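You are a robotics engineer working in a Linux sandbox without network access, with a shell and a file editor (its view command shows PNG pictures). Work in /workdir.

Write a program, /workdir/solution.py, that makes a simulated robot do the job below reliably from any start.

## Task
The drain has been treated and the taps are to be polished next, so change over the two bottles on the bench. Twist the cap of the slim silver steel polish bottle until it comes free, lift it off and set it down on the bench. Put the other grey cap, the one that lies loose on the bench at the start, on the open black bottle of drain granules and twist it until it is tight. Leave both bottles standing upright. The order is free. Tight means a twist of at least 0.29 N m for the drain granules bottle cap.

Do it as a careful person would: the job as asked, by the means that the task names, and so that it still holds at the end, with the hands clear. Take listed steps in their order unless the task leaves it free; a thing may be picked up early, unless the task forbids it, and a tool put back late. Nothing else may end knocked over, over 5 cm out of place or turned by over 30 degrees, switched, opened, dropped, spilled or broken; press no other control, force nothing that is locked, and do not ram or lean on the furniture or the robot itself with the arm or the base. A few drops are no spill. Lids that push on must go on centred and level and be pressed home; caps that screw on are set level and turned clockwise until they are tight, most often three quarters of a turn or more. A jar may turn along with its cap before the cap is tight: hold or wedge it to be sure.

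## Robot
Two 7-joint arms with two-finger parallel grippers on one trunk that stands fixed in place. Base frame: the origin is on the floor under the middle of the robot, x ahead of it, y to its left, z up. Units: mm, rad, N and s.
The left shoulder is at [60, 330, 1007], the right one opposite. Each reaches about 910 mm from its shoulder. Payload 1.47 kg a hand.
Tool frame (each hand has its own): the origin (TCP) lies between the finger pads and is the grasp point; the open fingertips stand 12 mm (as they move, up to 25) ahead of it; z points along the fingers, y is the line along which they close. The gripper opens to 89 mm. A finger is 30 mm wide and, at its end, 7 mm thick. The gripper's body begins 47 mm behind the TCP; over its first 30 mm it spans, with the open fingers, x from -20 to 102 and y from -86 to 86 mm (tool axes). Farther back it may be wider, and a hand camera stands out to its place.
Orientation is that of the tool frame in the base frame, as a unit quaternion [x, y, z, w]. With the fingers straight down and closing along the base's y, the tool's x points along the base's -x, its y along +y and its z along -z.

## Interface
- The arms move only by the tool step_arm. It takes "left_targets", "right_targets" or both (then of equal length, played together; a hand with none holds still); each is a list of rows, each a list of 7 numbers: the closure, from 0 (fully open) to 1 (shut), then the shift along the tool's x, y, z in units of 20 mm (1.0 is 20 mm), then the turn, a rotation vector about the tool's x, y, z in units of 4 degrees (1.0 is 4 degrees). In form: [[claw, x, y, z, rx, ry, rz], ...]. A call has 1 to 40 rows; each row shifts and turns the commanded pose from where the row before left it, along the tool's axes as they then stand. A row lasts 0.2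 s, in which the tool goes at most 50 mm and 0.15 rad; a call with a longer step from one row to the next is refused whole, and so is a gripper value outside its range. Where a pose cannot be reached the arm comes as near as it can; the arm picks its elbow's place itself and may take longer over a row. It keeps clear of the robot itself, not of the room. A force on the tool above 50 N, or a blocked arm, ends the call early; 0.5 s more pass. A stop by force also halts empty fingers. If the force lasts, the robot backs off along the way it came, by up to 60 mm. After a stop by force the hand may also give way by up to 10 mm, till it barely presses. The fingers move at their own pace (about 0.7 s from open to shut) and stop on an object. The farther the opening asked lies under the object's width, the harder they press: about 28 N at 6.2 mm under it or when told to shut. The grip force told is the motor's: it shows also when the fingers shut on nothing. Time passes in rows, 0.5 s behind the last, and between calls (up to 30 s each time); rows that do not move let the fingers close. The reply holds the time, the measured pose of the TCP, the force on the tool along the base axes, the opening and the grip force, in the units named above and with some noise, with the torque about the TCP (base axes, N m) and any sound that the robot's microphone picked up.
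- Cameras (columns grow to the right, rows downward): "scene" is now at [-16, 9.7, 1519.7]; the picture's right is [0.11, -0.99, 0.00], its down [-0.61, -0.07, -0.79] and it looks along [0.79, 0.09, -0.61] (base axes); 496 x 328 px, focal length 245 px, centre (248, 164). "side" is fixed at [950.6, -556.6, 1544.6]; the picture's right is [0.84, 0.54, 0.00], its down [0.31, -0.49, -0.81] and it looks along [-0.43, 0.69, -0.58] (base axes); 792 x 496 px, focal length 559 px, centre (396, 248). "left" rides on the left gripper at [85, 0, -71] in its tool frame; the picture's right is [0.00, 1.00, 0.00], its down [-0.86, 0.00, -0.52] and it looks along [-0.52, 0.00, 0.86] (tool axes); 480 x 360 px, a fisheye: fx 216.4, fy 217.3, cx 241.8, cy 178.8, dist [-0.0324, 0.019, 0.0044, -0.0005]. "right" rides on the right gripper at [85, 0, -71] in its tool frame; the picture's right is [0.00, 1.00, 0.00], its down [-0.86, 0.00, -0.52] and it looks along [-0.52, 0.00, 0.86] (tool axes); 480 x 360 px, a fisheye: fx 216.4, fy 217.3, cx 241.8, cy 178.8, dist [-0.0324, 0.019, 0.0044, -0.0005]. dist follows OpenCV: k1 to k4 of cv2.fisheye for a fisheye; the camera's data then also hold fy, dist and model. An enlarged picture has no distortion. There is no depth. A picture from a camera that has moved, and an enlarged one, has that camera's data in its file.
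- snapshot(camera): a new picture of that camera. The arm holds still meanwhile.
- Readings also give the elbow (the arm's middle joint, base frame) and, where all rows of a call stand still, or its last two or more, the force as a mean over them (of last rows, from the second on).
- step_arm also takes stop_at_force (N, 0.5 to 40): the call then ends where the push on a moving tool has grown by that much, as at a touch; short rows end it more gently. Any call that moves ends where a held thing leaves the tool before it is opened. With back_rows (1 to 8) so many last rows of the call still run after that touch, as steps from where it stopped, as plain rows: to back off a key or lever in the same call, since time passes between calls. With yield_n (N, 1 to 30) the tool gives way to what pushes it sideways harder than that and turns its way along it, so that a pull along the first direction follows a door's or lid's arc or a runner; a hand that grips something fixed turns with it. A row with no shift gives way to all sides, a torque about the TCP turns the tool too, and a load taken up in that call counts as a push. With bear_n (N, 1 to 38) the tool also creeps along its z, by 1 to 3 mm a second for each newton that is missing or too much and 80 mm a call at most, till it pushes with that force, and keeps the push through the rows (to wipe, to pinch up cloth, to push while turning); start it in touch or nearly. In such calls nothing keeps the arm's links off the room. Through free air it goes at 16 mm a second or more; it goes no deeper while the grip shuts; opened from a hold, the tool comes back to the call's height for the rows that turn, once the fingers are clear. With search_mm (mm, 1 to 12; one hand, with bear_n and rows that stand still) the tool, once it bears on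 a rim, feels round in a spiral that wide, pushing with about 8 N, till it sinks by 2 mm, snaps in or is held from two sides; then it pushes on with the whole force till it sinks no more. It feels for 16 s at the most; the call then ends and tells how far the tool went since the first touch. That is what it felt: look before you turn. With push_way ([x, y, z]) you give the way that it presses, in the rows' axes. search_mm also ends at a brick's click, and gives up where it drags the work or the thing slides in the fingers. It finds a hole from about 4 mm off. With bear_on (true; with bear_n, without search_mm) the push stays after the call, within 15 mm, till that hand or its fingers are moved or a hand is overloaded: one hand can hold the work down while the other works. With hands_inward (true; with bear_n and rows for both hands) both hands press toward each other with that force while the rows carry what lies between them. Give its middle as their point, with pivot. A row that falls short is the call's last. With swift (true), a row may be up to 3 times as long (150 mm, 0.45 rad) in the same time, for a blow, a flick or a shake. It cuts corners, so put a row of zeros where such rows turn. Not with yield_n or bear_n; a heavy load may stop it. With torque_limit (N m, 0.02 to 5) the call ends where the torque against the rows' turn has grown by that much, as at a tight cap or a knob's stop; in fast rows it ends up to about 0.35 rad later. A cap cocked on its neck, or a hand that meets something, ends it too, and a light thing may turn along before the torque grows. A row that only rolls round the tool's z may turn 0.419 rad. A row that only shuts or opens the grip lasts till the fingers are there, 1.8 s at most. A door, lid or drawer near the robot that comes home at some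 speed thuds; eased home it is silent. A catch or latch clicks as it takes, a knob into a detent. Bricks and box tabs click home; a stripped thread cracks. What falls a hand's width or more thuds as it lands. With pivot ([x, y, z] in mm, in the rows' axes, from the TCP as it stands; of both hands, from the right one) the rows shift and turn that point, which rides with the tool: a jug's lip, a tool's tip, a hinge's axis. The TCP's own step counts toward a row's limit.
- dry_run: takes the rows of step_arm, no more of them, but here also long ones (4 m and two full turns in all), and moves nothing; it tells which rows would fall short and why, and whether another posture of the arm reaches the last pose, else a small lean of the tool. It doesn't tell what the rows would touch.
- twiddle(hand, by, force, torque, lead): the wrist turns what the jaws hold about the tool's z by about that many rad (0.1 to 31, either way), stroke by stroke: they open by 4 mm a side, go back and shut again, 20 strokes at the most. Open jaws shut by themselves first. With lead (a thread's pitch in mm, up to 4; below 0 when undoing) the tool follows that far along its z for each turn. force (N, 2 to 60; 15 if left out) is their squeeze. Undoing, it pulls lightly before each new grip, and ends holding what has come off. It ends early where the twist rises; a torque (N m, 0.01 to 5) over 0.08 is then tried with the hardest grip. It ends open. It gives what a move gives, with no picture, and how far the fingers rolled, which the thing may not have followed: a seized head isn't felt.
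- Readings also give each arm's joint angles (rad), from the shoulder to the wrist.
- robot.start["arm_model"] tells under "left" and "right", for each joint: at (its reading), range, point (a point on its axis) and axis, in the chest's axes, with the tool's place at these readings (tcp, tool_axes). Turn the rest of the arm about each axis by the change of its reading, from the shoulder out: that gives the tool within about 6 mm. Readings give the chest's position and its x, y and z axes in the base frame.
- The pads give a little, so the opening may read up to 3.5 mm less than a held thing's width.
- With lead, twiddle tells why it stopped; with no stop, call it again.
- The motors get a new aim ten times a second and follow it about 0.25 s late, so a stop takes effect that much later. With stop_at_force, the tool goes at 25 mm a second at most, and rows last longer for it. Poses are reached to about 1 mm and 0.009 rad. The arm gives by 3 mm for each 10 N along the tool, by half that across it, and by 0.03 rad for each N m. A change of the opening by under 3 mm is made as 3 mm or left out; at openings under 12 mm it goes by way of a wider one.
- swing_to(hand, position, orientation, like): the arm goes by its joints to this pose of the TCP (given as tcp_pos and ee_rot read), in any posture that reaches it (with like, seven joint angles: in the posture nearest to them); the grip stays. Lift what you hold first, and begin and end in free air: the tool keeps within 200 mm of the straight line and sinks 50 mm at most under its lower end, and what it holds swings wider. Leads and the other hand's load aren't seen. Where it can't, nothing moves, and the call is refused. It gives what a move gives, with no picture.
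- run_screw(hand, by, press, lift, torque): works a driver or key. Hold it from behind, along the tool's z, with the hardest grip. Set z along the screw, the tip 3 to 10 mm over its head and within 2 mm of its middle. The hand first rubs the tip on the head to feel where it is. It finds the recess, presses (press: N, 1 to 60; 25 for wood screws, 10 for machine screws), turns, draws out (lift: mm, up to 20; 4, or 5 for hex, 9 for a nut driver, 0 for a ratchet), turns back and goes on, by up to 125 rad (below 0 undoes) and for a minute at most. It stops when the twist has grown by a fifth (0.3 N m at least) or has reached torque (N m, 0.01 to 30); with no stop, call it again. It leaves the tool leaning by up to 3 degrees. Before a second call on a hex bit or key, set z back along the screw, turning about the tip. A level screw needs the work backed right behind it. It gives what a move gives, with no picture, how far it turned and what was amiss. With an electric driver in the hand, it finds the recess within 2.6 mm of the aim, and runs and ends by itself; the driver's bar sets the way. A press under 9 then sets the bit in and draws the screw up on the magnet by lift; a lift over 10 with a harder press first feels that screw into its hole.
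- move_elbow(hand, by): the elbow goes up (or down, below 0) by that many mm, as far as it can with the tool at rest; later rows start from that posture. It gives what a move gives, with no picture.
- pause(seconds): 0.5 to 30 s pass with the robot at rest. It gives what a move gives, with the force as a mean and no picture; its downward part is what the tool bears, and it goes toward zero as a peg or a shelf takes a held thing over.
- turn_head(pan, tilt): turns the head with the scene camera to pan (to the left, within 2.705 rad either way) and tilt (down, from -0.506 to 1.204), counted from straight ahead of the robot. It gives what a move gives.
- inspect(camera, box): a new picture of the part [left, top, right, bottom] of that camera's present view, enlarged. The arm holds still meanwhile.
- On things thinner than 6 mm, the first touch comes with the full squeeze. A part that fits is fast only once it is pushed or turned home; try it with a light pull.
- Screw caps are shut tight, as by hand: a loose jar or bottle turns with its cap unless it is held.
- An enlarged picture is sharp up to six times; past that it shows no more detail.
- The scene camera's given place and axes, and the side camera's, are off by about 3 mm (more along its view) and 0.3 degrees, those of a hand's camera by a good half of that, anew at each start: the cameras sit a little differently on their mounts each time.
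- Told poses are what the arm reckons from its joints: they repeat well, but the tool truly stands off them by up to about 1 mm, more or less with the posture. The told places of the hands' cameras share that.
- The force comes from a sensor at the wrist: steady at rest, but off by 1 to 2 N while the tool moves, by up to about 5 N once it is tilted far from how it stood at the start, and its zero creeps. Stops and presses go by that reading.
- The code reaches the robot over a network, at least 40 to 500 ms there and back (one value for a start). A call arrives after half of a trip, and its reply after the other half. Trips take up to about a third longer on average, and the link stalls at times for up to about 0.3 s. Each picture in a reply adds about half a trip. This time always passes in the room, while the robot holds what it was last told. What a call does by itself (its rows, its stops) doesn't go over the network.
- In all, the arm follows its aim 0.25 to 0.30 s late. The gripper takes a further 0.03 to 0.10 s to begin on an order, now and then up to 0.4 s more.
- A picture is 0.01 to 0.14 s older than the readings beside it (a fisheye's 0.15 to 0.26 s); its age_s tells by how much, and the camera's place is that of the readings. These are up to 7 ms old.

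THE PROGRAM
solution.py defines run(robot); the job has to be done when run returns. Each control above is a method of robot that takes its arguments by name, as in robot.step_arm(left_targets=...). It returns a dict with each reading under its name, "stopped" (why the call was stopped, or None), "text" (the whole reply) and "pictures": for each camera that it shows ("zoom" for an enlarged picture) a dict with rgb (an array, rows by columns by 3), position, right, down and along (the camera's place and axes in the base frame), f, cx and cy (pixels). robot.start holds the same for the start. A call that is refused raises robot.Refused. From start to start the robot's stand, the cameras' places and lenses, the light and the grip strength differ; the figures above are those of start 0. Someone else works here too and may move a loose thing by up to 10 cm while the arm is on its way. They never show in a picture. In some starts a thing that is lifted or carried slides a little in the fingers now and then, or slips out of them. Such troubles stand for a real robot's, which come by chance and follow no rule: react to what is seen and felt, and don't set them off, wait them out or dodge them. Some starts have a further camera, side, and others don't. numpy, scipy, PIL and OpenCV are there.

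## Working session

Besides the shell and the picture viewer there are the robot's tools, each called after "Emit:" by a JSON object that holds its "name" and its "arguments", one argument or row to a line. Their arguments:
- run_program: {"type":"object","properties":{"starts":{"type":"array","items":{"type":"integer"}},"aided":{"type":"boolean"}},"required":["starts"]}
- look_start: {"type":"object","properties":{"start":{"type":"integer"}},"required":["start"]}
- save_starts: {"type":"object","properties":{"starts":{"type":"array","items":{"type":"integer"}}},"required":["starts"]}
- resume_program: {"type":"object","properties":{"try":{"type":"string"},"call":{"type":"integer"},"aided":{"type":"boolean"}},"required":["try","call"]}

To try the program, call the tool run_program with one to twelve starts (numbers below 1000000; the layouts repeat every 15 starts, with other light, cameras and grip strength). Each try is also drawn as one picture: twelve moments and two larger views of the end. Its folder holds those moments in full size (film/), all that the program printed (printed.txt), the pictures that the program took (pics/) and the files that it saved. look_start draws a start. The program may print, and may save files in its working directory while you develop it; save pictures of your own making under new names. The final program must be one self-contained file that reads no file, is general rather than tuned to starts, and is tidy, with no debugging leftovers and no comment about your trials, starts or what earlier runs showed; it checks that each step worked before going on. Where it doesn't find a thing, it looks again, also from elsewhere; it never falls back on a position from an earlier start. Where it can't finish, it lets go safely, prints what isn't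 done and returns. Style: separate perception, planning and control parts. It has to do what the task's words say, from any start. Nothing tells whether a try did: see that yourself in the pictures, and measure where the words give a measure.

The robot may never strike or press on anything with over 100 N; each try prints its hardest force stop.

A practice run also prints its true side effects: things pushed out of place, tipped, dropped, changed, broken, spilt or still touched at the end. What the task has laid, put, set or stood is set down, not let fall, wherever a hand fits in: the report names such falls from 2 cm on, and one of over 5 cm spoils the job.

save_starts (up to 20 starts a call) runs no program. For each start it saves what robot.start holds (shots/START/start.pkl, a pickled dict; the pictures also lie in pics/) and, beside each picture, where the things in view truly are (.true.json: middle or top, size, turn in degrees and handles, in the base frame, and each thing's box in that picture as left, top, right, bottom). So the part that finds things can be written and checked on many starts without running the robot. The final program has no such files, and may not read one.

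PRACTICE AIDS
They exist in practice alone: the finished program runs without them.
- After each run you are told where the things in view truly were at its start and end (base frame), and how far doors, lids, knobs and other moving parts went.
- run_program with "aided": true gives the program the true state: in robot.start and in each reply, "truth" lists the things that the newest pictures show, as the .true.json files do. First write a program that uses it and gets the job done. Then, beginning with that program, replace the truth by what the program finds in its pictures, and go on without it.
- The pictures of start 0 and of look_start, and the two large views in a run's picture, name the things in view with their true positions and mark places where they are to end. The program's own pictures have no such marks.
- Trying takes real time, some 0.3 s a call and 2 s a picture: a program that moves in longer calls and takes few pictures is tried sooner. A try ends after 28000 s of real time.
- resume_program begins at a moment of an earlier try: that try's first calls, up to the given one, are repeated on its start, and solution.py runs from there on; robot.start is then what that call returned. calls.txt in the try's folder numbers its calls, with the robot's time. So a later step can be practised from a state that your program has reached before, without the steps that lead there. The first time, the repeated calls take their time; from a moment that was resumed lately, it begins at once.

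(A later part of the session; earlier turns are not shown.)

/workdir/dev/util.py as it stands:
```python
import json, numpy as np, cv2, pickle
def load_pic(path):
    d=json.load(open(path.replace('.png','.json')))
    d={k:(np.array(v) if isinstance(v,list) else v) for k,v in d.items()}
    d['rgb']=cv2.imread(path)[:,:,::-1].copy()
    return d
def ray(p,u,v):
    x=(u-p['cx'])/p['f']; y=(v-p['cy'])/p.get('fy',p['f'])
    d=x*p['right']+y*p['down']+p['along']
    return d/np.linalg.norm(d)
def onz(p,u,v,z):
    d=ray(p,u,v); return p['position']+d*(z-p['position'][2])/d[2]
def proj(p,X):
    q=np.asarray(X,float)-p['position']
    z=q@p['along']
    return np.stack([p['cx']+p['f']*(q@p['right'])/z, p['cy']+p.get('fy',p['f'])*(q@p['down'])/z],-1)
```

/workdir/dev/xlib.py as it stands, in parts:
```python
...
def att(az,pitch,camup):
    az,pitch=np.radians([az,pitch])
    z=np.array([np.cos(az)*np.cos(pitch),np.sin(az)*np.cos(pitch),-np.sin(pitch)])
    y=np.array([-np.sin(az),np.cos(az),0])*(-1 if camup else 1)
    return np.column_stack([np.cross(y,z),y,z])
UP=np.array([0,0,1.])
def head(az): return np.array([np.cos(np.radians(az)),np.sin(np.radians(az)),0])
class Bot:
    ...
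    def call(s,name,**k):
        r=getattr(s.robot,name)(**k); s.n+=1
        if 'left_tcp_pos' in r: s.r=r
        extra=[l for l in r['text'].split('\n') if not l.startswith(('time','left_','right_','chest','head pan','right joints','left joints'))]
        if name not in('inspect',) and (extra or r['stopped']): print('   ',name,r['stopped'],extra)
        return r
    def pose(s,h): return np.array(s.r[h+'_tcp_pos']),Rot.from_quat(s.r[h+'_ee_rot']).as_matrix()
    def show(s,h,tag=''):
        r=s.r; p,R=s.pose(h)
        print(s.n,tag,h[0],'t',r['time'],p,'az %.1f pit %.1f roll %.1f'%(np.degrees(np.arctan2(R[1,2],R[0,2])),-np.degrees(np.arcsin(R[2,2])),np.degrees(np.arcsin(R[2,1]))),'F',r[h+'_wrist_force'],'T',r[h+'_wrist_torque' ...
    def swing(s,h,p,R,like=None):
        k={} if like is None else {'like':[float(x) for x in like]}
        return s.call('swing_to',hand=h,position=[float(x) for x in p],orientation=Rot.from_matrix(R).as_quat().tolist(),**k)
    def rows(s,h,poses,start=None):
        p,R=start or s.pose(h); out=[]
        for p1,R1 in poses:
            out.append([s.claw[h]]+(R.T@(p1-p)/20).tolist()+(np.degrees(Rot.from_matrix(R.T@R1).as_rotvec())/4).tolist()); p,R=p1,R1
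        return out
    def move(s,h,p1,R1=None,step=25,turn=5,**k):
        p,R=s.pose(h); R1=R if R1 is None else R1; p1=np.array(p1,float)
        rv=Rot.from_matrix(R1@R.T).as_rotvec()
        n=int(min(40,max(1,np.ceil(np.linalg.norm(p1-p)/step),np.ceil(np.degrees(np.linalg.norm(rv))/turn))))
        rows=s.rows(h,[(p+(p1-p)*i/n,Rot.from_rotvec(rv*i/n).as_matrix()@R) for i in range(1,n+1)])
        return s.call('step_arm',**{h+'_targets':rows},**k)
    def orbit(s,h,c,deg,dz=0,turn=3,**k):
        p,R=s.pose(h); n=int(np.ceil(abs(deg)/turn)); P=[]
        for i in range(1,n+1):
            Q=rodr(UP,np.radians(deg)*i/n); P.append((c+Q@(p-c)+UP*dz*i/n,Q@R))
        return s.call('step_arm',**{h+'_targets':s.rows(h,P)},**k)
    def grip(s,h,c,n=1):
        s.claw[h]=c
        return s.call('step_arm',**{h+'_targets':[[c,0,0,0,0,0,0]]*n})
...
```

```bash
cd /workdir; cat > dev/t3.py <<'EOF'
import sys; sys.path.insert(0,'dev')
from util import *
from scipy.optimize import minimize
from scipy.ndimage import map_coordinates as mc
def tensor(p,s=1.2):
    im=np.sqrt(p['rgb'].astype(np.float32)+4)
    im=cv2.GaussianBlur(im,(0,0),s)
    gx=cv2.Sobel(im,cv2.CV_32F,1,0)/8; gy=cv2.Sobel(im,cv2.CV_32F,0,1)/8
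    return np.dstack([(gx*gx).sum(2),(gx*gy).sum(2),(gy*gy).sum(2)])
def circ(c,r,a): return np.array(c)+r*np.stack([np.cos(a),np.sin(a),0*a],1)
def score(p,J,c,r,a):
    uv=proj(p,circ(c,r,a)); t=proj(p,circ(c,r,a+1e-3))-uv; t/=np.linalg.norm(t,axis=1)[:,None]
    j=np.stack([mc(J[...,k],[uv[:,1]-.5,uv[:,0]-.5],order=1) for k in range(3)],1)
    n=np.stack([-t[:,1],t[:,0]],1)
    return np.mean(np.maximum(j[:,0]*n[:,0]**2+2*j[:,1]*n[:,0]*n[:,1]+j[:,2]*n[:,1]**2,0)**.25)
fs=['runs/005_start0/pics/%s_zoom.png'%n for n in('060','064','067','071')]
P=[load_pic(f) for f in fs]
def arcs(p,c,x):
    az=np.arctan2(*(c-p['position'][:2])[::-1])
    A=lambda a,b:az+np.radians(np.linspace(a,b,60))
    return [([*c,1108],x[0],A(-180,180)),([*c,1108-x[2]],x[1],A(70,290)),([*c,1108-x[3]],x[0],A(100,260))]
x=np.array([13.5,17,20,18]+[789,-22]*4,float)
for s in (6,3,1.5):
    Js=[tensor(p,s) for p in P]
    f=lambda x:-sum(score(p,J,*a) for i,(p,J) in enumerate(zip(P,Js)) for a in arcs(p,x[4+2*i:6+2*i],x))
    x=minimize(f,x,method='Powell',bounds=[(v-s/3,v+s/3) for v in x]).x; print(x.round(2))
ims=[]
for i,p in enumerate(P):
    im=p['rgb'][:,:,::-1].copy()
    for c,r,a in arcs(p,x[4+2*i:6+2*i],x):
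        for u,v in proj(p,circ(c,r,a)): cv2.circle(im,(int(u),int(v)),1,(0,0,255),-1)
    ims.append(im)
f=cv2.imread('runs/007_start0/film.png')[600:]
cv2.imwrite('pics/m.png',np.vstack([cv2.resize(np.hstack(ims),(1280,320),interpolation=cv2.INTER_AREA),f]))
EOF
python3 dev/t3.py
```

```text
[ 12.7   15.94  21.08  20.   787.5  -23.24 787.   -23.89 787.19 -21.85
 788.8  -23.48]
[ 12.61  16.17  20.08  19.92 787.46 -23.08 786.   -23.7  787.17 -21.72
 788.66 -23.22]
[ 12.61  16.15  19.58  19.42 787.31 -23.09 785.54 -23.79 787.02 -21.7
 788.57 -23.29]
```

View /workdir/pics/m.png

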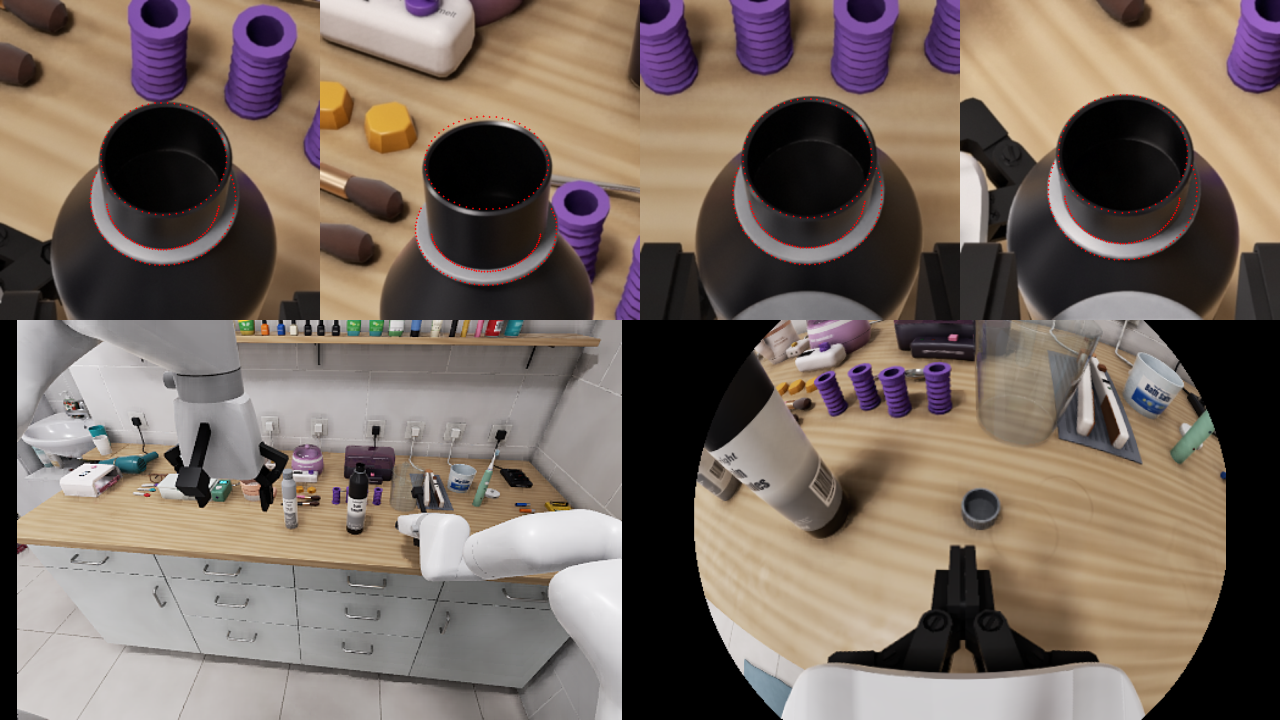

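```bash
cd /workdir; cat > dev/e6.py <<'EOF'
def thing(b,n): return [t for t in b.r['truth'] if t['name']==n][0]
def look(b,cam='right'):
    r=b.call('inspect',camera=cam,box=[180,160,300,280]); b.r=dict(b.r,truth=r['truth'])
def st(b,tag):
    r=b.r; c=thing(b,'drain granules bottle cap'); B=thing(b,'drain granules bottle'); p,R=b.pose('right')
    print(b.n,tag,'az %.1f'%np.degrees(np.arctan2(R[1,2],R[0,2])),p,'F',r['right_wrist_force'],'T',r['right_wrist_torque'],'LT',r['left_wrist_torque'][2],'w',r['right_opening'],'| cap',c['centre'],c['yaw'],c['tilt'],'| b',B['centre'][:2],B['yaw'],B['tilt'])
def run(robot):
    b=Bot(robot)
    X=thing(b,'drain granules bottle')['centre'][0]
    K=np.array([X-20,-170,860.]); B=np.array([X,-20,860.]); R=att(12,35,True)
    b.swing('right',[X-190,-300,1100],att(5,35,True),[0.26,-0.3,-0.24,2.44,0.14,0.04,-0.23])
    b.swing('left',[X-170,300,1060],att(-40,20,False),[-1.0,0.6,1.2,2.3,0.1,-0.2,2.2]); b.show('left')
    R=att(-40,20,False)
    b.move('left',[X-170,200,1060],R)
    b.move('left',B+100*UP-120*R[:,2],R)
    b.move('left',B+100*UP-6*R[:,2],R,step=15); b.grip('left',1); b.show('left')
    b.claw['right']=0.4; R=att(12,35,True)
    b.move('right',K+100*UP-60*head(12),R); look(b)
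    K=np.array(thing(b,'drain granules bottle cap')['centre']); K[2]=860
    P=K-9*head(12); P[2]=887
    b.move('right',P+30*UP,R); b.move('right',P,R,step=10); b.grip('right',1); st(b,'gripped')
    b.move('right',P+20*UP,R)
    R=att(50,35,True)
    b.move('right',[X-40,-110,1160],R); 
    B=np.array(thing(b,'drain granules bottle')['centre']); B[2]=860
    b.move('right',B+285*UP-9*head(50),R); look(b); st(b,'above')
    for i in range(2):
        d=np.array(thing(b,'drain granules bottle')['centre'])-thing(b,'drain granules bottle cap')['centre']; d[2]=0
        b.move('right',b.pose('right')[0]+d,R); st(b,'centred')
    b.move('right',b.pose('right')[0]-30*UP,R,step=2,stop_at_force=3); st(b,'touch')
    b.call('pause',seconds=0.5); st(b,'rest'); look(b)
    for k in range(3):
        p=b.pose('right')[0]; c=np.array(thing(b,'drain granules bottle cap')['centre'])
        for j in range(3):
            b.orbit('right',c,-18,dz=-0.3,torque_limit=0.4); st(b,'turn')
        b.grip('right',0.5); st(b,'open')
        b.orbit('right',c,50-np.degrees(np.arctan2(b.pose('right')[1][1,2],b.pose('right')[1][0,2])),turn=6); st(b,'back')
        b.grip('right',1); st(b,'shut')
EOF
cat dev/xlib.py dev/e6.py > solution.py
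```

```text
(no output)
```

Emit:
{"name": "run_program", "arguments": {
  "starts": [2],
  "aided": true
}}

```text
start 2: the program ran to its end; ended at 65 s after 38 calls; force stops 0; side effects: drain granules is still touched; drain granules/cap is still touched; picture: runs/008_start2/film.png
truly, at the start (base frame, mm): steel polish bottle middle [740.0, 200.0, 966.0], turned -90.0 degrees; drain granules bottle middle [740.0, -20.0, 984.0], turned -90.0 degrees
truly, at the end (base frame, mm): steel polish bottle middle [740.0, 200.0, 966.0], turned -90.0 degrees; drain granules bottle middle [740.0, -20.0, 984.0], turned -89.0 degrees; drain granules bottle cap middle [741.0, -22.0, 1104.0], turned 147.0 degrees; heated roller middle [900.0, -49.0, 890.0], turned -90.0 degrees; heated roller middle [912.0, 3.0, 890.0], turned -90.0 degrees; heated roller middle [900.0, 55.0, 890.0], turned -90.0 degrees; heated roller middle [912.0, -101.0, 890.0], turned -90.0 degrees; steel polish bottle cap middle [740.0, 200.0, 1067.0], turned -90.0 degrees; make-up brush middle [863.0, 190.0, 870.0], turned -86.0 degrees; bench third top drawer middle [806.0, -70.0, 722.0], slid to 0.0 (shut 0.0, open 400.0); bench jug middle [925.0, -200.0, 932.0], turned 0.0 degrees; teaspoon middle [980.0, 0.0, 867.0], turned -86.0 degrees; make-up brush middle [912.0, 190.0, 870.0], turned -95.0 degrees; wax block middle [970.0, 160.0, 867.0], turned -50.0 degrees; wax block middle [970.0, 210.0, 867.0], turned -70.0 degrees; roller heater switch middle [1062.0, -85.0, 900.0], slid to 0.0 (shut 0.0, open 18.0)
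truly, parts that move: bench second top drawer slides from 0 (shut) to 400 (open) mm: 0 at the start, 0 to 0 on the way, 0 at the end; bench third top drawer slides from 0 (shut) to 400 (open) mm: 0 at the start, 0 to 0 on the way, 0 at the end; roller heater switch slides from 0 (shut) to 18 (open) mm: 0 at the start, 0 to 0 on the way, 0 at the end; straightener arm turns from 0 (shut) to 9 (open) degrees: 9 at the start, 9 to 9 on the way, 9 at the end
.6] F [1.4, 1.7, 0.3] T [0.27, 0.12, 0.03] LT 0.03 w 33.2 | cap [740.0, -22.0, 1105.0] -106.0 0 | b [740.0, -21.0] -89.0 0
24 open az -4.0 [ 729.4  -20.7 1122.5] F [0.3, 0.0, -0.1] T [0.03, 0.02, 0.01] LT 0.07 w 44.0 | cap [741.0, -20.0, 1105.0] -106.0 0 | b [741.0, -20.0] -89.0 0
25 back az 50.0 [ 734.9  -28.9 1122.6] F [0.2, 0.1, -0.2] T [0.05, 0.03, 0.01] LT 0.06 w 44.0 | cap [741.0, -21.0, 1105.0] -106.0 1 | b [740.0, -20.0] -89.0 1
26 shut az 50.0 [ 734.7  -28.5 1122.1] F [-0.2, 0.0, -0.1] T [0.06, 0.0, -0.01] LT 0.05 w 33.2 | cap [741.0, -21.0, 1105.0] -105.0 0 | b [740.0, -20.0] -89.0 0
27 turn az 32.2 [ 733.1  -27.6 1121.9] F [-0.2, 1.2, -0.1] T [0.16, 0.08, 0.05] LT 0.09 w 33.2 | cap [741.0, -22.0, 1105.0] -123.0 1 | b [741.0, -21.0] -89.0 1
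28 turn az 14.5 [ 731.5  -24.6 1121.3] F [0.7, 0.8, 0.5] T [0.08, 0.09, 0.04] LT 0.01 w 33.2 | cap [741.0, -22.0, 1105.0] -141.0 1 | b [740.0, -21.0] -89.0 1
29 turn az -3.4 [ 731.   -21.8 1121. ] F [0.3, 1.4, 0.6] T [0.27, 0.19, 0.03] LT 0.01 w 33.2 | cap [741.0, -23.0, 1105.0] -159.0 1 | b [740.0, -21.0] -89.0 1
30 open az -3.7 [ 730.9  -22.  1120.6] F [0.2, 0.1, -0.1] T [0.03, 0.02, -0.01] LT 0.06 w 44.0 | cap [742.0, -21.0, 1105.0] -159.0 1 | b [741.0, -20.0] -89.0 1
31 back az 50.1 [ 735.7  -29.5 1121.1] F [0.4, -0.2, 0.0] T [0.05, 0.07, 0.05] LT 0.09 w 44.0 | cap [741.0, -22.0, 1105.0] -159.0 1 | b [740.0, -20.0] -89.0 1
32 shut az 50.2 [ 735.6  -29.1 1121.2] F [0.1, 0.2, -0.1] T [0.08, 0.03, -0.01] LT 0.08 w 33.2 | cap [741.0, -21.0, 1105.0] -159.0 1 | b [740.0, -20.0] -89.0 1
33 turn az 32.0 [ 732.9  -27.4 1120.9] F [0.7, 0.6, 2.6] T [0.07, 0.15, 0.03] LT 0.06 w 32.8 | cap [741.0, -22.0, 1104.0] -177.0 1 | b [740.0, -21.0] -89.0 1
34 turn az 14.5 [ 731.2  -25.3 1120.6] F [0.4, 1.4, 3.0] T [0.15, 0.15, 0.02] LT 0.01 w 32.8 | cap [741.0, -23.0, 1104.0] 165.0 1 | b [740.0, -21.0] -89.0 1
35 turn az -3.7 [ 730.7  -20.9 1120.2] F [1.0, 1.5, 3.1] T [0.33, 0.16, 0.03] LT 0.0 w 33.2 | cap [740.0, -22.0, 1104.0] 147.0 0 | b [740.0, -21.0] -89.0 1
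36 open az -4.1 [ 730.5  -21.2 1118.7] F [0.1, 0.2, 0.1] T [0.02, 0.04, -0.03] LT 0.05 w 44.4 | cap [741.0, -21.0, 1104.0] 147.0 1 | b [741.0, -20.0] -89.0 1
37 back az 50.1 [ 735.4  -29.1 1120.4] F [0.1, 0.0, -0.1] T [0.06, 0.05, 0.03] LT 0.06 w 44.4 | cap [741.0, -22.0, 1104.0] 147.0 1 | b [740.0, -20.0] -89.0 1
38 shut az 50.1 [ 735.6  -29.2 1119.4] F [0.5, 0.0, 0.1] T [0.04, 0.06, 0.04] LT 0.07 w 33.2 | cap [741.0, -22.0, 1104.0] 147.0 1 | b [740.0, -20.0] -89.0 1
```

```bash
cd /workdir; head -14 runs/008_start2/printed.txt | cut -c1-220; cat > dev/e7.py <<'EOF'
def run(robot):
    b=Bot(robot); b.n=38
    def az(): R=b.pose('right')[1]; return np.degrees(np.arctan2(R[1,2],R[0,2]))
    c=np.array([740.3,-20.3,0])
    for k in range(14):
        r=b.orbit('right',c,-54,dz=-0.3,torque_limit=0.45); st(b,'turn')
        if r['stopped']: break
        b.grip('right',0.5)
        R=att(50,35,True); p=c-10*head(50); p[2]=thing(b,'drain granules bottle cap')['centre'][2]+18
        b.move('right',p,R,turn=6)
        b.grip('right',1)
    b.call('pause',seconds=1); st(b,'rest')
    for k in range(14):
        b.orbit('right',c,-2); st(b,'more')
EOF
sed -n '1,6p' dev/e6.py > dev/aid.py; cat dev/xlib.py dev/aid.py dev/e7.py > solution.py
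```

```text
2  l t 7.4 [ 569.4  300.3 1060.1] az -40.0 pit 19.9 roll 0.1 F [0.1, -0.6, -0.2] T [0.0, 0.01, 0.08] w 88.7 0.1 q [-1.87  1.    1.84  2.57 -0.1   0.02  2.2 ]
6  l t 15.2 [735.1 -16.3 962.4] az -40.1 pit 20.0 roll 0.1 F [-0.1, -0.3, 0.1] T [-0.03, 0.07, 0.04] w 56.8 27.7 q [-0.26  0.95  1.01  1.77  0.21 -0.45  2.17]
11 gripped az 12.0 [ 710.2 -172.   887. ] F [-0.2, 0.0, 0.2] T [0.03, 0.01, 0.01] LT 0.1 w 33.2 | cap [720.0, -170.0, 869.0] -90.0 0 | b [740.0, -20.0] -90.0 0
15 above az 49.7 [ 735.1  -28.  1144.7] F [0.2, 0.0, 0.1] T [0.02, 0.06, 0.03] LT 0.06 w 33.2 | cap [741.0, -19.0, 1126.0] -52.0 0 | b [740.0, -20.0] -90.0 0
16 centred az 50.4 [ 733.4  -28.6 1145.2] F [0.1, 0.1, 0.0] T [0.04, 0.04, 0.02] LT 0.06 w 33.2 | cap [739.0, -20.0, 1127.0] -52.0 1 | b [740.0, -20.0] -90.0 0
17 centred az 49.9 [ 734.6  -28.3 1145.5] F [0.2, 0.1, -0.1] T [0.04, 0.04, 0.04] LT 0.05 w 33.2 | cap [741.0, -20.0, 1127.0] -52.0 0 | b [740.0, -20.0] -90.0 0
    step_arm stopped in row 14 (right hand): the force on the tool changed by as much as was asked; the commanded pose now lies on the row's line, as far along as the tool got ["stopped in row 14 (right hand): the force 
18 touch az 49.9 [ 733.9  -28.4 1123.5] F [0.3, 0.5, 1.2] T [0.07, 0.18, 0.01] LT 0.07 w 33.2 | cap [740.0, -20.0, 1106.0] -52.0 0 | b [740.0, -20.0] -90.0 0
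19 rest az 49.8 [ 734.   -28.4 1123.5] F [0.3, 0.2, 0.3] T [0.06, 0.1, 0.03] LT 0.06 w 33.2 | cap [740.0, -20.0, 1106.0] -52.0 0 | b [740.0, -20.0] -90.0 0
21 turn az 32.5 [ 732.3  -27.6 1123.4] F [-0.1, 0.7, 2.0] T [0.12, 0.09, 0.03] LT 0.11 w 33.2 | cap [741.0, -22.0, 1105.0] -69.0 0 | b [740.0, -21.0] -89.0 0
22 turn az 14.4 [ 730.8  -24.2 1123.2] F [0.8, 1.3, 1.4] T [0.15, 0.07, 0.05] LT 0.02 w 33.2 | cap [740.0, -22.0, 1105.0] -87.0 0 | b [740.0, -21.0] -89.0 0
23 turn az -3.9 [ 730.2  -20.8 1122.6] F [1.4, 1.7, 0.3] T [0.27, 0.12, 0.03] LT 0.03 w 33.2 | cap [740.0, -22.0, 1105.0] -106.0 0 | b [740.0, -21.0] -89.0 0
24 open az -4.0 [ 729.4  -20.7 1122.5] F [0.3, 0.0, -0.1] T [0.03, 0.02, 0.01] LT 0.07 w 44.0 | cap [741.0, -20.0, 1105.0] -106.0 0 | b [741.0, -20.0] -89.0 0
25 back az 50.0 [ 734.9  -28.9 1122.6] F [0.2, 0.1, -0.2] T [0.05, 0.03, 0.01] LT 0.06 w 44.0 | cap [741.0, -21.0, 1105.0] -106.0 1 | b [740.0, -20.0] -89.0 1
```

Emit:
{"name": "resume_program", "arguments": {
  "try": "008_start2",
  "call": 38,
  "aided": true
}}

```text
start 2: the program ran to its end; ended at 92 s after 20 calls; force stops 0; side effects: drain granules is still touched; drain granules/cap is still touched; picture: runs/009_start2/film.png
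truly, at the start (base frame, mm): steel polish bottle middle [740.0, 200.0, 966.0], turned -90.0 degrees; drain granules bottle middle [740.0, -20.0, 984.0], turned -90.0 degrees
truly, at the end (base frame, mm): steel polish bottle middle [740.0, 200.0, 966.0], turned -90.0 degrees; drain granules bottle middle [740.0, -21.0, 984.0], turned -90.0 degrees; drain granules bottle cap middle [739.0, -21.0, 1103.0], turned 37.0 degrees; heated roller middle [900.0, -49.0, 890.0], turned -90.0 degrees; heated roller middle [912.0, 3.0, 890.0], turned -90.0 degrees; heated roller middle [900.0, 55.0, 890.0], turned -90.0 degrees; heated roller middle [912.0, -101.0, 890.0], turned -90.0 degrees; steel polish bottle cap middle [740.0, 200.0, 1067.0], turned -90.0 degrees; make-up brush middle [863.0, 190.0, 870.0], turned -86.0 degrees; bench third top drawer middle [806.0, -70.0, 722.0], slid to 0.0 (shut 0.0, open 400.0); bench jug middle [925.0, -200.0, 932.0], turned 0.0 degrees; teaspoon middle [980.0, 0.0, 867.0], turned -86.0 degrees; make-up brush middle [912.0, 190.0, 870.0], turned -95.0 degrees; wax block middle [970.0, 160.0, 867.0], turned -50.0 degrees; roller heater switch middle [1062.0, -85.0, 900.0], slid to 0.0 (shut 0.0, open 18.0); wax block middle [970.0, 210.0, 867.0], turned -70.0 degrees
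truly, parts that move: bench second top drawer slides from 0 (shut) to 400 (open) mm: 0 at the start, 0 to 0 on the way, 0 at the end; bench third top drawer slides from 0 (shut) to 400 (open) mm: 0 at the start, 0 to 0 on the way, 0 at the end; roller heater switch slides from 0 (shut) to 18 (open) mm: 0 at the start, 0 to 0 on the way, 0 at the end; straightener arm turns from 0 (shut) to 9 (open) degrees: 9 at the start, 9 to 9 on the way, 9 at the end
2 1120.4] F [0.0, 0.0, 0.3] T [0.03, 0.03, 0.03] LT 0.03 w 33.7 | cap [740.0, -21.0, 1103.0] 49.0 0 | b [740.0, -21.0] -89.0 0
44 rest az 5.9 [ 731.   -22.3 1120.4] F [0.0, -0.1, 0.1] T [0.04, 0.04, 0.04] LT 0.03 w 33.7 | cap [740.0, -22.0, 1103.0] 49.0 0 | b [740.0, -21.0] -89.0 0
45 more az 4.8 [ 731.   -22.3 1120.4] F [-0.1, -0.7, 0.5] T [-0.01, 0.05, 0.45] LT -0.41 w 33.7 | cap [740.0, -22.0, 1103.0] 48.0 0 | b [740.0, -21.0] -90.0 0
46 more az 2.7 [ 730.9  -22.1 1120.3] F [0.2, -0.8, 0.3] T [-0.1, -0.01, 0.49] LT -0.4 w 33.7 | cap [740.0, -22.0, 1103.0] 46.0 1 | b [740.0, -21.0] -90.0 0
47 more az 0.5 [ 730.6  -21.3 1120.3] F [0.4, -1.0, 0.0] T [-0.07, 0.07, 0.52] LT -0.42 w 33.7 | cap [740.0, -22.0, 1103.0] 45.0 0 | b [740.0, -21.0] -90.0 0
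48 more az -0.9 [ 730.9  -21.4 1120.4] F [0.2, -0.9, 0.4] T [-0.16, 0.12, 0.49] LT -0.45 w 33.7 | cap [740.0, -22.0, 1103.0] 44.0 1 | b [740.0, -21.0] -90.0 0
49 more az -3.2 [ 730.6  -21.  1120.4] F [0.5, -1.0, 0.6] T [-0.18, 0.1, 0.53] LT -0.48 w 33.7 | cap [740.0, -22.0, 1103.0] 42.0 1 | b [740.0, -21.0] -90.0 0
50 more az -5.4 [ 730.7  -20.8 1120.4] F [0.2, -0.6, 0.5] T [-0.06, 0.1, 0.55] LT -0.52 w 33.7 | cap [740.0, -22.0, 1103.0] 40.0 1 | b [740.0, -21.0] -90.0 1
51 more az -7.3 [ 730.5  -20.4 1120.4] F [0.5, -0.4, 0.5] T [-0.02, 0.26, 0.53] LT -0.51 w 33.2 | cap [740.0, -22.0, 1103.0] 38.0 1 | b [740.0, -21.0] -90.0 1
52 more az -8.9 [ 730.7  -20.3 1120.4] F [0.5, -0.4, 0.3] T [0.04, 0.2, 0.67] LT -0.65 w 33.2 | cap [740.0, -22.0, 1103.0] 37.0 1 | b [740.0, -21.0] -90.0 0
53 more az -10.7 [ 731.1  -19.3 1120.4] F [0.4, -0.7, 0.3] T [0.04, 0.09, 0.74] LT -0.68 w 33.2 | cap [740.0, -22.0, 1103.0] 37.0 0 | b [740.0, -21.0] -90.0 0
54 more az -12.7 [ 731.4  -18.7 1120.3] F [1.3, -1.1, 0.2] T [0.05, 0.09, 0.8] LT -0.74 w 33.2 | cap [739.0, -21.0, 1103.0] 37.0 0 | b [740.0, -21.0] -90.0 0
55 more az -14.5 [ 731.6  -18.4 1120.3] F [1.3, -1.2, 0.6] T [0.08, 0.14, 0.83] LT -0.76 w 33.2 | cap [739.0, -21.0, 1103.0] 37.0 0 | b [740.0, -21.0] -90.0 0
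56 more az -16.5 [ 731.5  -18.  1120.4] F [0.6, -0.7, 0.5] T [0.07, 0.15, 0.85] LT -0.82 w 33.2 | cap [739.0, -21.0, 1103.0] 37.0 0 | b [740.0, -21.0] -90.0 0
57 more az -18.3 [ 731.   -17.8 1120.4] F [0.8, -0.9, 0.6] T [0.12, 0.14, 0.9] LT -0.85 w 33.2 | cap [739.0, -21.0, 1103.0] 37.0 0 | b [740.0, -21.0] -90.0 0
58 more az -20.1 [ 731.3  -17.6 1120.4] F [0.5, -0.5, 0.0] T [0.12, 0.07, 0.92] LT -0.91 w 33.2 | cap [739.0, -21.0, 1103.0] 37.0 0 | b [740.0, -21.0] -90.0 0
```

```bash
cd /workdir; head -8 runs/009_start2/printed.txt | cut -c1-260; cat > dev/e8.py <<'EOF'
def run(robot):
    b=Bot(robot); b.n=58
    c=np.array([740.3,-20.3,0])
    b.grip('right',0.5); st(b,'open')
    R=att(40,35,True); p=c-10*head(40); p[2]=1120.5
    b.move('right',p,R,turn=6); st(b,'back')
    b.grip('right',1); st(b,'shut')
    for k in range(14):
        b.orbit('right',c,-3); st(b,'more')
    b.grip('right',0.5); st(b,'open')
    b.grip('right',1); st(b,'shut')
    for k in range(12):
        b.orbit('right',c,3); st(b,'undo')
EOF
cat dev/xlib.py dev/aid.py dev/e8.py > solution.py
```

```text
39 turn az -3.7 [ 730.2  -23.1 1118.6] F [2.1, 2.0, 0.2] T [0.12, 0.04, 0.04] LT 0.02 w 33.2 | cap [740.0, -24.0, 1103.0] 93.0 1 | b [740.0, -22.0] -88.0 1
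    step_arm stopped in row 16 (right hand): the torque grew by the amount asked; the commanded pose is now the measured one ['stopped in row 16 (right hand): the torque grew by the amount asked; the commanded pose is now the measured one']
43 turn az 5.9 [ 730.9  -22.2 1120.4] F [0.0, 0.0, 0.3] T [0.03, 0.03, 0.03] LT 0.03 w 33.7 | cap [740.0, -21.0, 1103.0] 49.0 0 | b [740.0, -21.0] -89.0 0
44 rest az 5.9 [ 731.   -22.3 1120.4] F [0.0, -0.1, 0.1] T [0.04, 0.04, 0.04] LT 0.03 w 33.7 | cap [740.0, -22.0, 1103.0] 49.0 0 | b [740.0, -21.0] -89.0 0
45 more az 4.8 [ 731.   -22.3 1120.4] F [-0.1, -0.7, 0.5] T [-0.01, 0.05, 0.45] LT -0.41 w 33.7 | cap [740.0, -22.0, 1103.0] 48.0 0 | b [740.0, -21.0] -90.0 0
46 more az 2.7 [ 730.9  -22.1 1120.3] F [0.2, -0.8, 0.3] T [-0.1, -0.01, 0.49] LT -0.4 w 33.7 | cap [740.0, -22.0, 1103.0] 46.0 1 | b [740.0, -21.0] -90.0 0
47 more az 0.5 [ 730.6  -21.3 1120.3] F [0.4, -1.0, 0.0] T [-0.07, 0.07, 0.52] LT -0.42 w 33.7 | cap [740.0, -22.0, 1103.0] 45.0 0 | b [740.0, -21.0] -90.0 0
48 more az -0.9 [ 730.9  -21.4 1120.4] F [0.2, -0.9, 0.4] T [-0.16, 0.12, 0.49] LT -0.45 w 33.7 | cap [740.0, -22.0, 1103.0] 44.0 1 | b [740.0, -21.0] -90.0 0
```

Emit:
{"name": "resume_program", "arguments": {
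  "try": "009_start2",
  "call": 58,
  "aided": true
}}

```text
start 2: the program ran to its end; ended at 121 s after 31 calls; force stops 0; side effects: drain granules is still touched; drain granules/cap is still touched; picture: runs/010_start2/film.png
truly, at the start (base frame, mm): steel polish bottle middle [740.0, 200.0, 966.0], turned -90.0 degrees; drain granules bottle middle [740.0, -20.0, 984.0], turned -90.0 degrees
truly, at the end (base frame, mm): steel polish bottle middle [740.0, 200.0, 966.0], turned -90.0 degrees; drain granules bottle middle [739.0, -20.0, 984.0], turned -87.0 degrees; drain granules bottle cap middle [739.0, -21.0, 1103.0], turned 74.0 degrees; heated roller middle [900.0, -49.0, 890.0], turned -90.0 degrees; heated roller middle [912.0, 3.0, 890.0], turned -90.0 degrees; heated roller middle [900.0, 55.0, 890.0], turned -90.0 degrees; heated roller middle [912.0, -101.0, 890.0], turned -90.0 degrees; steel polish bottle cap middle [740.0, 200.0, 1067.0], turned -90.0 degrees; make-up brush middle [863.0, 190.0, 870.0], turned -86.0 degrees; bench third top drawer middle [806.0, -70.0, 722.0], slid to 0.0 (shut 0.0, open 400.0); bench jug middle [925.0, -200.0, 932.0], turned 0.0 degrees; teaspoon middle [980.0, 0.0, 867.0], turned -86.0 degrees; make-up brush middle [912.0, 190.0, 870.0], turned -95.0 degrees; wax block middle [970.0, 160.0, 867.0], turned -50.0 degrees; wax block middle [970.0, 210.0, 867.0], turned -70.0 degrees; roller heater switch middle [1062.0, -85.0, 900.0], slid to 0.0 (shut 0.0, open 18.0)
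truly, parts that move: bench third top drawer slides from 0 (shut) to 400 (open) mm: 0 at the start, 0 to 0 on the way, 0 at the end; roller heater switch slides from 0 (shut) to 18 (open) mm: 0 at the start, 0 to 0 on the way, 0 at the end
.8 [ 730.8  -20.5 1120. ] F [1.5, -0.4, 1.4] T [0.08, 0.05, 0.85] LT -0.76 w 33.2 | cap [737.0, -21.0, 1103.0] 37.0 1 | b [739.0, -21.0] -90.0 1
75 more az -0.5 [ 730.4  -20.1 1119.9] F [1.4, 0.2, 0.5] T [0.1, -0.09, 0.72] LT -0.61 w 33.7 | cap [738.0, -21.0, 1103.0] 37.0 1 | b [739.0, -21.0] -90.0 1
76 open az -2.2 [ 730.8  -20.3 1119.9] F [0.2, 0.0, 0.1] T [0.02, 0.03, 0.0] LT 0.06 w 44.4 | cap [739.0, -20.0, 1103.0] 39.0 1 | b [740.0, -20.0] -89.0 1
77 shut az -2.3 [ 730.6  -20.  1120.1] F [0.1, -0.2, 0.1] T [0.0, 0.01, 0.04] LT 0.05 w 33.7 | cap [739.0, -21.0, 1103.0] 39.0 1 | b [740.0, -20.0] -89.0 0
78 undo az 0.5 [ 730.1  -20.1 1120.2] F [0.6, 1.3, 0.1] T [0.04, 0.0, -0.25] LT 0.37 w 33.7 | cap [738.0, -21.0, 1103.0] 41.0 1 | b [739.0, -20.0] -87.0 1
79 undo az 3.3 [ 730.4  -21.1 1120.4] F [0.5, 1.7, 0.2] T [0.06, 0.01, -0.46] LT 0.68 w 33.7 | cap [738.0, -21.0, 1103.0] 44.0 1 | b [739.0, -20.0] -86.0 1
80 undo az 5.9 [ 730.6  -21.5 1120.4] F [0.5, 1.9, 0.7] T [-0.03, 0.08, -0.5] LT 0.58 w 33.7 | cap [739.0, -21.0, 1103.0] 47.0 1 | b [739.0, -20.0] -86.0 0
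81 undo az 8.8 [ 731.   -21.4 1120.3] F [-0.1, 1.9, 0.0] T [-0.04, 0.05, -0.5] LT 0.57 w 33.7 | cap [739.0, -21.0, 1103.0] 49.0 1 | b [739.0, -20.0] -86.0 0
82 undo az 12.2 [ 730.9  -22.  1120.2] F [0.5, 1.6, 0.9] T [-0.1, -0.02, -0.39] LT 0.52 w 33.7 | cap [739.0, -21.0, 1103.0] 53.0 1 | b [739.0, -20.0] -86.0 0
83 undo az 15.0 [ 730.9  -22.5 1120.3] F [0.8, 1.6, 2.2] T [-0.06, 0.02, -0.3] LT 0.48 w 33.7 | cap [739.0, -21.0, 1103.0] 56.0 1 | b [739.0, -20.0] -86.0 1
84 undo az 18.4 [ 730.6  -23.4 1120.4] F [1.5, 1.7, 2.5] T [-0.21, -0.09, -0.3] LT 0.38 w 33.7 | cap [738.0, -21.0, 1103.0] 59.0 1 | b [739.0, -20.0] -86.0 1
85 undo az 21.3 [ 731.5  -24.  1120.5] F [1.1, 1.4, 2.3] T [-0.21, -0.09, -0.17] LT 0.26 w 33.7 | cap [739.0, -21.0, 1103.0] 62.0 1 | b [739.0, -20.0] -86.0 1
86 undo az 24.4 [ 731.3  -24.3 1120.5] F [1.5, 1.4, 3.2] T [-0.21, -0.07, -0.11] LT 0.19 w 33.7 | cap [739.0, -21.0, 1103.0] 65.0 1 | b [739.0, -20.0] -87.0 1
87 undo az 27.4 [ 731.   -24.7 1120.7] F [1.2, 1.6, 2.3] T [-0.21, -0.12, -0.1] LT 0.2 w 33.7 | cap [738.0, -21.0, 1103.0] 68.0 1 | b [739.0, -20.0] -87.0 1
88 undo az 30.8 [ 731.6  -26.1 1120.5] F [0.6, 0.7, 3.0] T [-0.08, -0.13, 0.03] LT 0.17 w 33.7 | cap [739.0, -22.0, 1103.0] 71.0 1 | b [739.0, -20.0] -87.0 1
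89 undo az 33.6 [ 732.3  -25.8 1120.5] F [1.9, 1.3, 2.8] T [-0.21, -0.2, 0.01] LT 0.12 w 33.7 | cap [739.0, -21.0, 1103.0] 74.0 1 | b [739.0, -20.0] -87.0 1
```

```bash
cd /workdir; head -18 runs/010_start2/printed.txt | cut -c1-170 | sed 's/\[ 7[^]]*\] //'
```

```text
59 open az -22.1 F [0.0, -0.2, 0.6] T [0.05, 0.05, 0.01] LT 0.09 w 44.4 | cap [740.0, -21.0, 1103.0] 39.0 0 | b [740.0, -21.0] -89.0 0
60 back az 39.9 F [0.3, 0.1, 0.1] T [0.03, 0.06, 0.02] LT 0.06 w 44.4 | cap [740.0, -21.0, 1103.0] 39.0 0 | b [740.0, -21.0] -89.0 0
61 shut az 39.8 F [0.6, 0.2, 2.5] T [0.05, 0.08, 0.0] LT 0.09 w 33.2 | cap [740.0, -21.0, 1103.0] 39.0 0 | b [740.0, -21.0] -89.0 0
62 more az 38.2 F [0.5, -1.2, 2.7] T [-0.01, 0.06, 0.64] LT -0.59 w 33.2 | cap [740.0, -21.0, 1103.0] 37.0 0 | b [740.0, -21.0] -90.0 0
63 more az 35.2 F [0.5, -1.3, 2.7] T [0.08, 0.05, 0.82] LT -0.76 w 33.2 | cap [739.0, -21.0, 1103.0] 37.0 0 | b [740.0, -21.0] -90.0 0
64 more az 32.3 F [0.9, -2.1, 3.3] T [-0.01, 0.15, 0.89] LT -0.75 w 33.2 | cap [739.0, -21.0, 1103.0] 37.0 0 | b [739.0, -21.0] -90.0 0
65 more az 29.4 F [1.9, -1.0, 3.0] T [0.13, 0.08, 0.81] LT -0.68 w 33.2 | cap [738.0, -22.0, 1103.0] 37.0 1 | b [739.0, -21.0] -90.0 1
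66 more az 26.4 F [2.5, -0.7, 2.8] T [0.09, 0.0, 0.8] LT -0.7 w 33.2 | cap [738.0, -22.0, 1103.0] 37.0 1 | b [739.0, -21.0] -90.0 1
67 more az 23.5 F [2.3, -0.7, 3.1] T [0.08, 0.0, 0.84] LT -0.76 w 33.2 | cap [738.0, -22.0, 1103.0] 37.0 1 | b [739.0, -21.0] -90.0 1
68 more az 20.1 F [3.5, 0.2, 3.5] T [0.05, -0.06, 0.74] LT -0.69 w 33.2 | cap [737.0, -22.0, 1103.0] 37.0 1 | b [739.0, -21.0] -90.0 1
69 more az 17.2 F [3.5, -0.2, 3.1] T [0.09, -0.02, 0.73] LT -0.69 w 33.2 | cap [736.0, -22.0, 1103.0] 37.0 1 | b [738.0, -21.0] -90.0 1
70 more az 14.2 F [4.1, 0.3, 2.6] T [0.07, -0.19, 0.6] LT -0.55 w 33.2 | cap [736.0, -22.0, 1103.0] 37.0 1 | b [738.0, -22.0] -90.0 1
71 more az 11.3 F [3.7, -0.1, 2.9] T [0.1, -0.03, 0.73] LT -0.67 w 32.8 | cap [736.0, -22.0, 1103.0] 37.0 1 | b [738.0, -21.0] -90.0 1
72 more az 8.5 F [2.3, -0.8, 3.1] T [0.06, 0.02, 0.89] LT -0.84 w 32.8 | cap [737.0, -21.0, 1103.0] 37.0 1 | b [738.0, -21.0] -91.0 1
73 more az 5.7 F [1.8, -0.7, 1.9] T [0.13, 0.08, 0.96] LT -0.86 w 33.2 | cap [737.0, -21.0, 1103.0] 36.0 1 | b [739.0, -21.0] -91.0 1
74 more az 2.8 F [1.5, -0.4, 1.4] T [0.08, 0.05, 0.85] LT -0.76 w 33.2 | cap [737.0, -21.0, 1103.0] 37.0 1 | b [739.0, -21.0] -90.0 1
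75 more az -0.5 F [1.4, 0.2, 0.5] T [0.1, -0.09, 0.72] LT -0.61 w 33.7 | cap [738.0, -21.0, 1103.0] 37.0 1 | b [739.0, -21.0] -90.0 1
76 open az -2.2 F [0.2, 0.0, 0.1] T [0.02, 0.03, 0.0] LT 0.06 w 44.4 | cap [739.0, -20.0, 1103.0] 39.0 1 | b [740.0, -20.0] -89.0 1
```

```bash
cd /workdir; cat > dev/e9.py <<'EOF'
def run(robot):
    b=Bot(robot); b.claw['right']=1; look(b)
    P0=b.pose('right')[0]; 
    for (f,l,tilt) in ((1.5,0,0),(2.5,0,0),(3.5,0,0),(-2.5,0,0),(-3.5,0,0),(0,2.5,0),(0,-3.5,0),(0,0,6),(0,0,-6),(0,0,10)):
        R=att(50,35+tilt,True)
        b.move('right',P0,R)
        d=np.array(thing(b,'drain granules bottle')['centre'])-thing(b,'drain granules bottle cap')['centre']; d[2]=0
        P=b.pose('right')[0]+d+f*head(50)+l*head(140)
        b.move('right',P,R); c=thing(b,'drain granules bottle cap')['centre']
        r=robot.step_arm(right_targets=b.rows('right',[(P-UP*2*k,R) for k in range(1,16)]),stop_at_force=4); b.r=r
        st(b,f'{f} {l} {tilt} from {c[:2]}')
        b.move('right',b.pose('right')[0]+25*UP,R,step=5)
EOF
cat dev/xlib.py dev/aid.py dev/e9.py > solution.py
```

```text
(no output)
```

Emit:
{"name": "resume_program", "arguments": {
  "try": "008_start2",
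  "call": 17,
  "aided": true
}}

```text
start 2: the program ran to its end; ended at 86 s after 41 calls; force stops 0; side effects: drain granules is still touched; drain granules/cap is still touched; picture: runs/011_start2/film.png
truly, at the start (base frame, mm): steel polish bottle middle [740.0, 200.0, 966.0], turned -90.0 degrees; drain granules bottle middle [740.0, -20.0, 984.0], turned -90.0 degrees
truly, at the end (base frame, mm): steel polish bottle middle [740.0, 200.0, 966.0], turned -90.0 degrees; drain granules bottle middle [740.0, -20.0, 984.0], turned -90.0 degrees; drain granules bottle cap middle [739.0, -19.0, 1144.0], turned -52.0 degrees; heated roller middle [900.0, -49.0, 890.0], turned -90.0 degrees; heated roller middle [912.0, 3.0, 890.0], turned -90.0 degrees; heated roller middle [900.0, 55.0, 890.0], turned -90.0 degrees; heated roller middle [912.0, -101.0, 890.0], turned -90.0 degrees; steel polish bottle cap middle [740.0, 200.0, 1067.0], turned -90.0 degrees; make-up brush middle [863.0, 190.0, 870.0], turned -86.0 degrees; bench third top drawer middle [806.0, -70.0, 722.0], slid to 0.0 (shut 0.0, open 400.0); bench jug middle [925.0, -200.0, 932.0], turned 0.0 degrees; teaspoon middle [980.0, 0.0, 867.0], turned -86.0 degrees; make-up brush middle [912.0, 190.0, 870.0], turned -95.0 degrees; wax block middle [970.0, 160.0, 867.0], turned -50.0 degrees; wax block middle [970.0, 210.0, 867.0], turned -70.0 degrees; roller heater switch middle [1062.0, -85.0, 900.0], slid to 0.0 (shut 0.0, open 18.0)
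truly, parts that move: bench second top drawer slides from 0 (shut) to 400 (open) mm: 0 at the start, 0 to 0 on the way, 0 at the end; bench third top drawer slides from 0 (shut) to 400 (open) mm: 0 at the start, 0 to 0 on the way, 0 at the end; roller heater switch slides from 0 (shut) to 18 (open) mm: 0 at the start, 0 to 0 on the way, 0 at the end; straightener arm turns from 0 (shut) to 9 (open) degrees: 9 at the start, 9 to 9 on the way, 9 at the end
3 1.5 0 0 from [741.0, -20.0] az 50.2 [ 733.9  -26.3 1135.1] F [0.1, -0.3, 0.9] T [0.01, 0.08, 0.05] LT 0.07 w 33.2 | cap [740.0, -18.0, 1117.0] -52.0 1 | b [740.0, -20.0] -90.0 0
6 2.5 0 0 from [742.0, -19.0] az 50.0 [ 734.8  -25.9 1135.1] F [0.2, -0.4, 0.6] T [0.08, 0.07, 0.08] LT 0.05 w 33.2 | cap [741.0, -18.0, 1117.0] -52.0 0 | b [740.0, -20.0] -90.0 0
9 3.5 0 0 from [742.0, -18.0] az 49.8 [ 735.2  -25.5 1135.2] F [0.4, 0.0, 0.8] T [0.02, 0.07, 0.03] LT 0.05 w 33.2 | cap [742.0, -18.0, 1117.0] -52.0 0 | b [740.0, -20.0] -90.0 0
12 -2.5 0 0 from [738.0, -22.0] az 50.1 [ 732.8  -30.6 1135.3] F [0.4, 0.3, 0.9] T [0.05, 0.03, 0.02] LT 0.05 w 33.2 | cap [739.0, -23.0, 1117.0] -52.0 0 | b [740.0, -20.0] -90.0 0
15 -3.5 0 0 from [737.0, -22.0] az 50.1 [ 732.   -31.2 1134.9] F [0.1, 0.1, 0.8] T [0.03, 0.06, 0.02] LT 0.05 w 33.2 | cap [738.0, -23.0, 1117.0] -52.0 1 | b [740.0, -20.0] -90.0 0
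18 0 2.5 0 from [739.0, -19.0] az 49.8 [ 731.5  -27.  1135. ] F [0.4, 0.3, 0.4] T [0.03, 0.06, 0.03] LT 0.07 w 33.2 | cap [738.0, -19.0, 1117.0] -52.0 0 | b [740.0, -20.0] -90.0 0
21 0 -3.5 0 from [743.0, -23.0] az 49.8 [ 736.4  -29.  1135.1] F [0.3, 0.2, 0.8] T [0.01, 0.09, 0.03] LT 0.09 w 33.2 | cap [742.0, -21.0, 1117.0] -52.0 0 | b [740.0, -20.0] -90.0 0
24 0 0 6 from [740.0, -19.0] az 49.8 [ 734.2  -26.3 1137.3] F [0.2, -0.1, 0.5] T [0.06, 0.05, 0.03] LT 0.07 w 33.2 | cap [739.0, -20.0, 1118.0] -52.0 6 | b [740.0, -20.0] -90.0 0
27 0 0 -6 from [740.0, -20.0] az 49.8 [ 732.4  -28.8 1135.7] F [0.2, -0.1, 0.4] T [0.07, 0.05, 0.05] LT 0.04 w 33.2 | cap [740.0, -19.0, 1119.0] -52.0 7 | b [740.0, -20.0] -90.0 0
30 0 0 10 from [741.0, -20.0] az 50.3 [ 735.5  -24.8 1139. ] F [0.1, 0.0, 0.7] T [0.07, 0.02, 0.03] LT 0.04 w 33.2 | cap [739.0, -19.0, 1119.0] -52.0 10 | b [740.0, -20.0] -90.0 0
```

```bash
cd /workdir; cat > dev/e10.py <<'EOF'
def run(robot):
    b=Bot(robot); b.claw['right']=1; look(b)
    cmd=b.pose('right'); P0,R0=cmd
    def go(d,n,rest=0,tag=''):
        nonlocal cmd
        p=cmd[0]; P=[(p+d*i/n,cmd[1]) for i in range(1,n+1)]+[(p+d,cmd[1])]*rest
        b.r=robot.step_arm(right_targets=b.rows('right',P,start=cmd)); cmd=P[-1]
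        m=b.pose('right'); print(tag,d,n,rest,'err',m[0]-cmd[0],np.degrees(Rot.from_matrix(m[1]@cmd[1].T).as_rotvec()),'t',b.r['time'])
    Z=np.zeros(3)
    go(Z,3); go(Z,3)
    for rest in (0,4):
      for d,n in ((UP*30,3),(-UP*30,3),(-UP*6,3),(np.array([1.,0,0]),1),(np.array([0,.6,0]),1),(np.array([-1.,-.6,0]),1),(UP*6,3)):
        go(d,n,rest)
        if rest==0: go(Z,2,tag='      again')
    for (f,l) in ((2.5,0),(0,-3.)):
        R=att(50,35,True)
        b.move('right',P0,R)
        d=np.array(thing(b,'drain granules bottle')['centre'])-thing(b,'drain granules bottle cap')['centre']; d[2]=0
        P=b.pose('right')[0]+d+f*head(50)+l*head(140)
        b.move('right',P,R)
        b.r=robot.step_arm(right_targets=b.rows('right',[(P-UP*2*k,R) for k in range(1,16)]),stop_at_force=3)
        st(b,f'{f} {l}')
        b.call('step_arm',right_targets=[[1,0,0,0,0,0,0]]*3,bear_n=6,search_mm=4,push_way=(R.T@-UP).tolist())
        st(b,'searched %.1f'%b.r['time'])
        b.move('right',b.pose('right')[0]+25*UP,R,step=5); st(b,'up')
EOF
cat dev/xlib.py dev/aid.py dev/e10.py > solution.py
```

```text
(no output)
```

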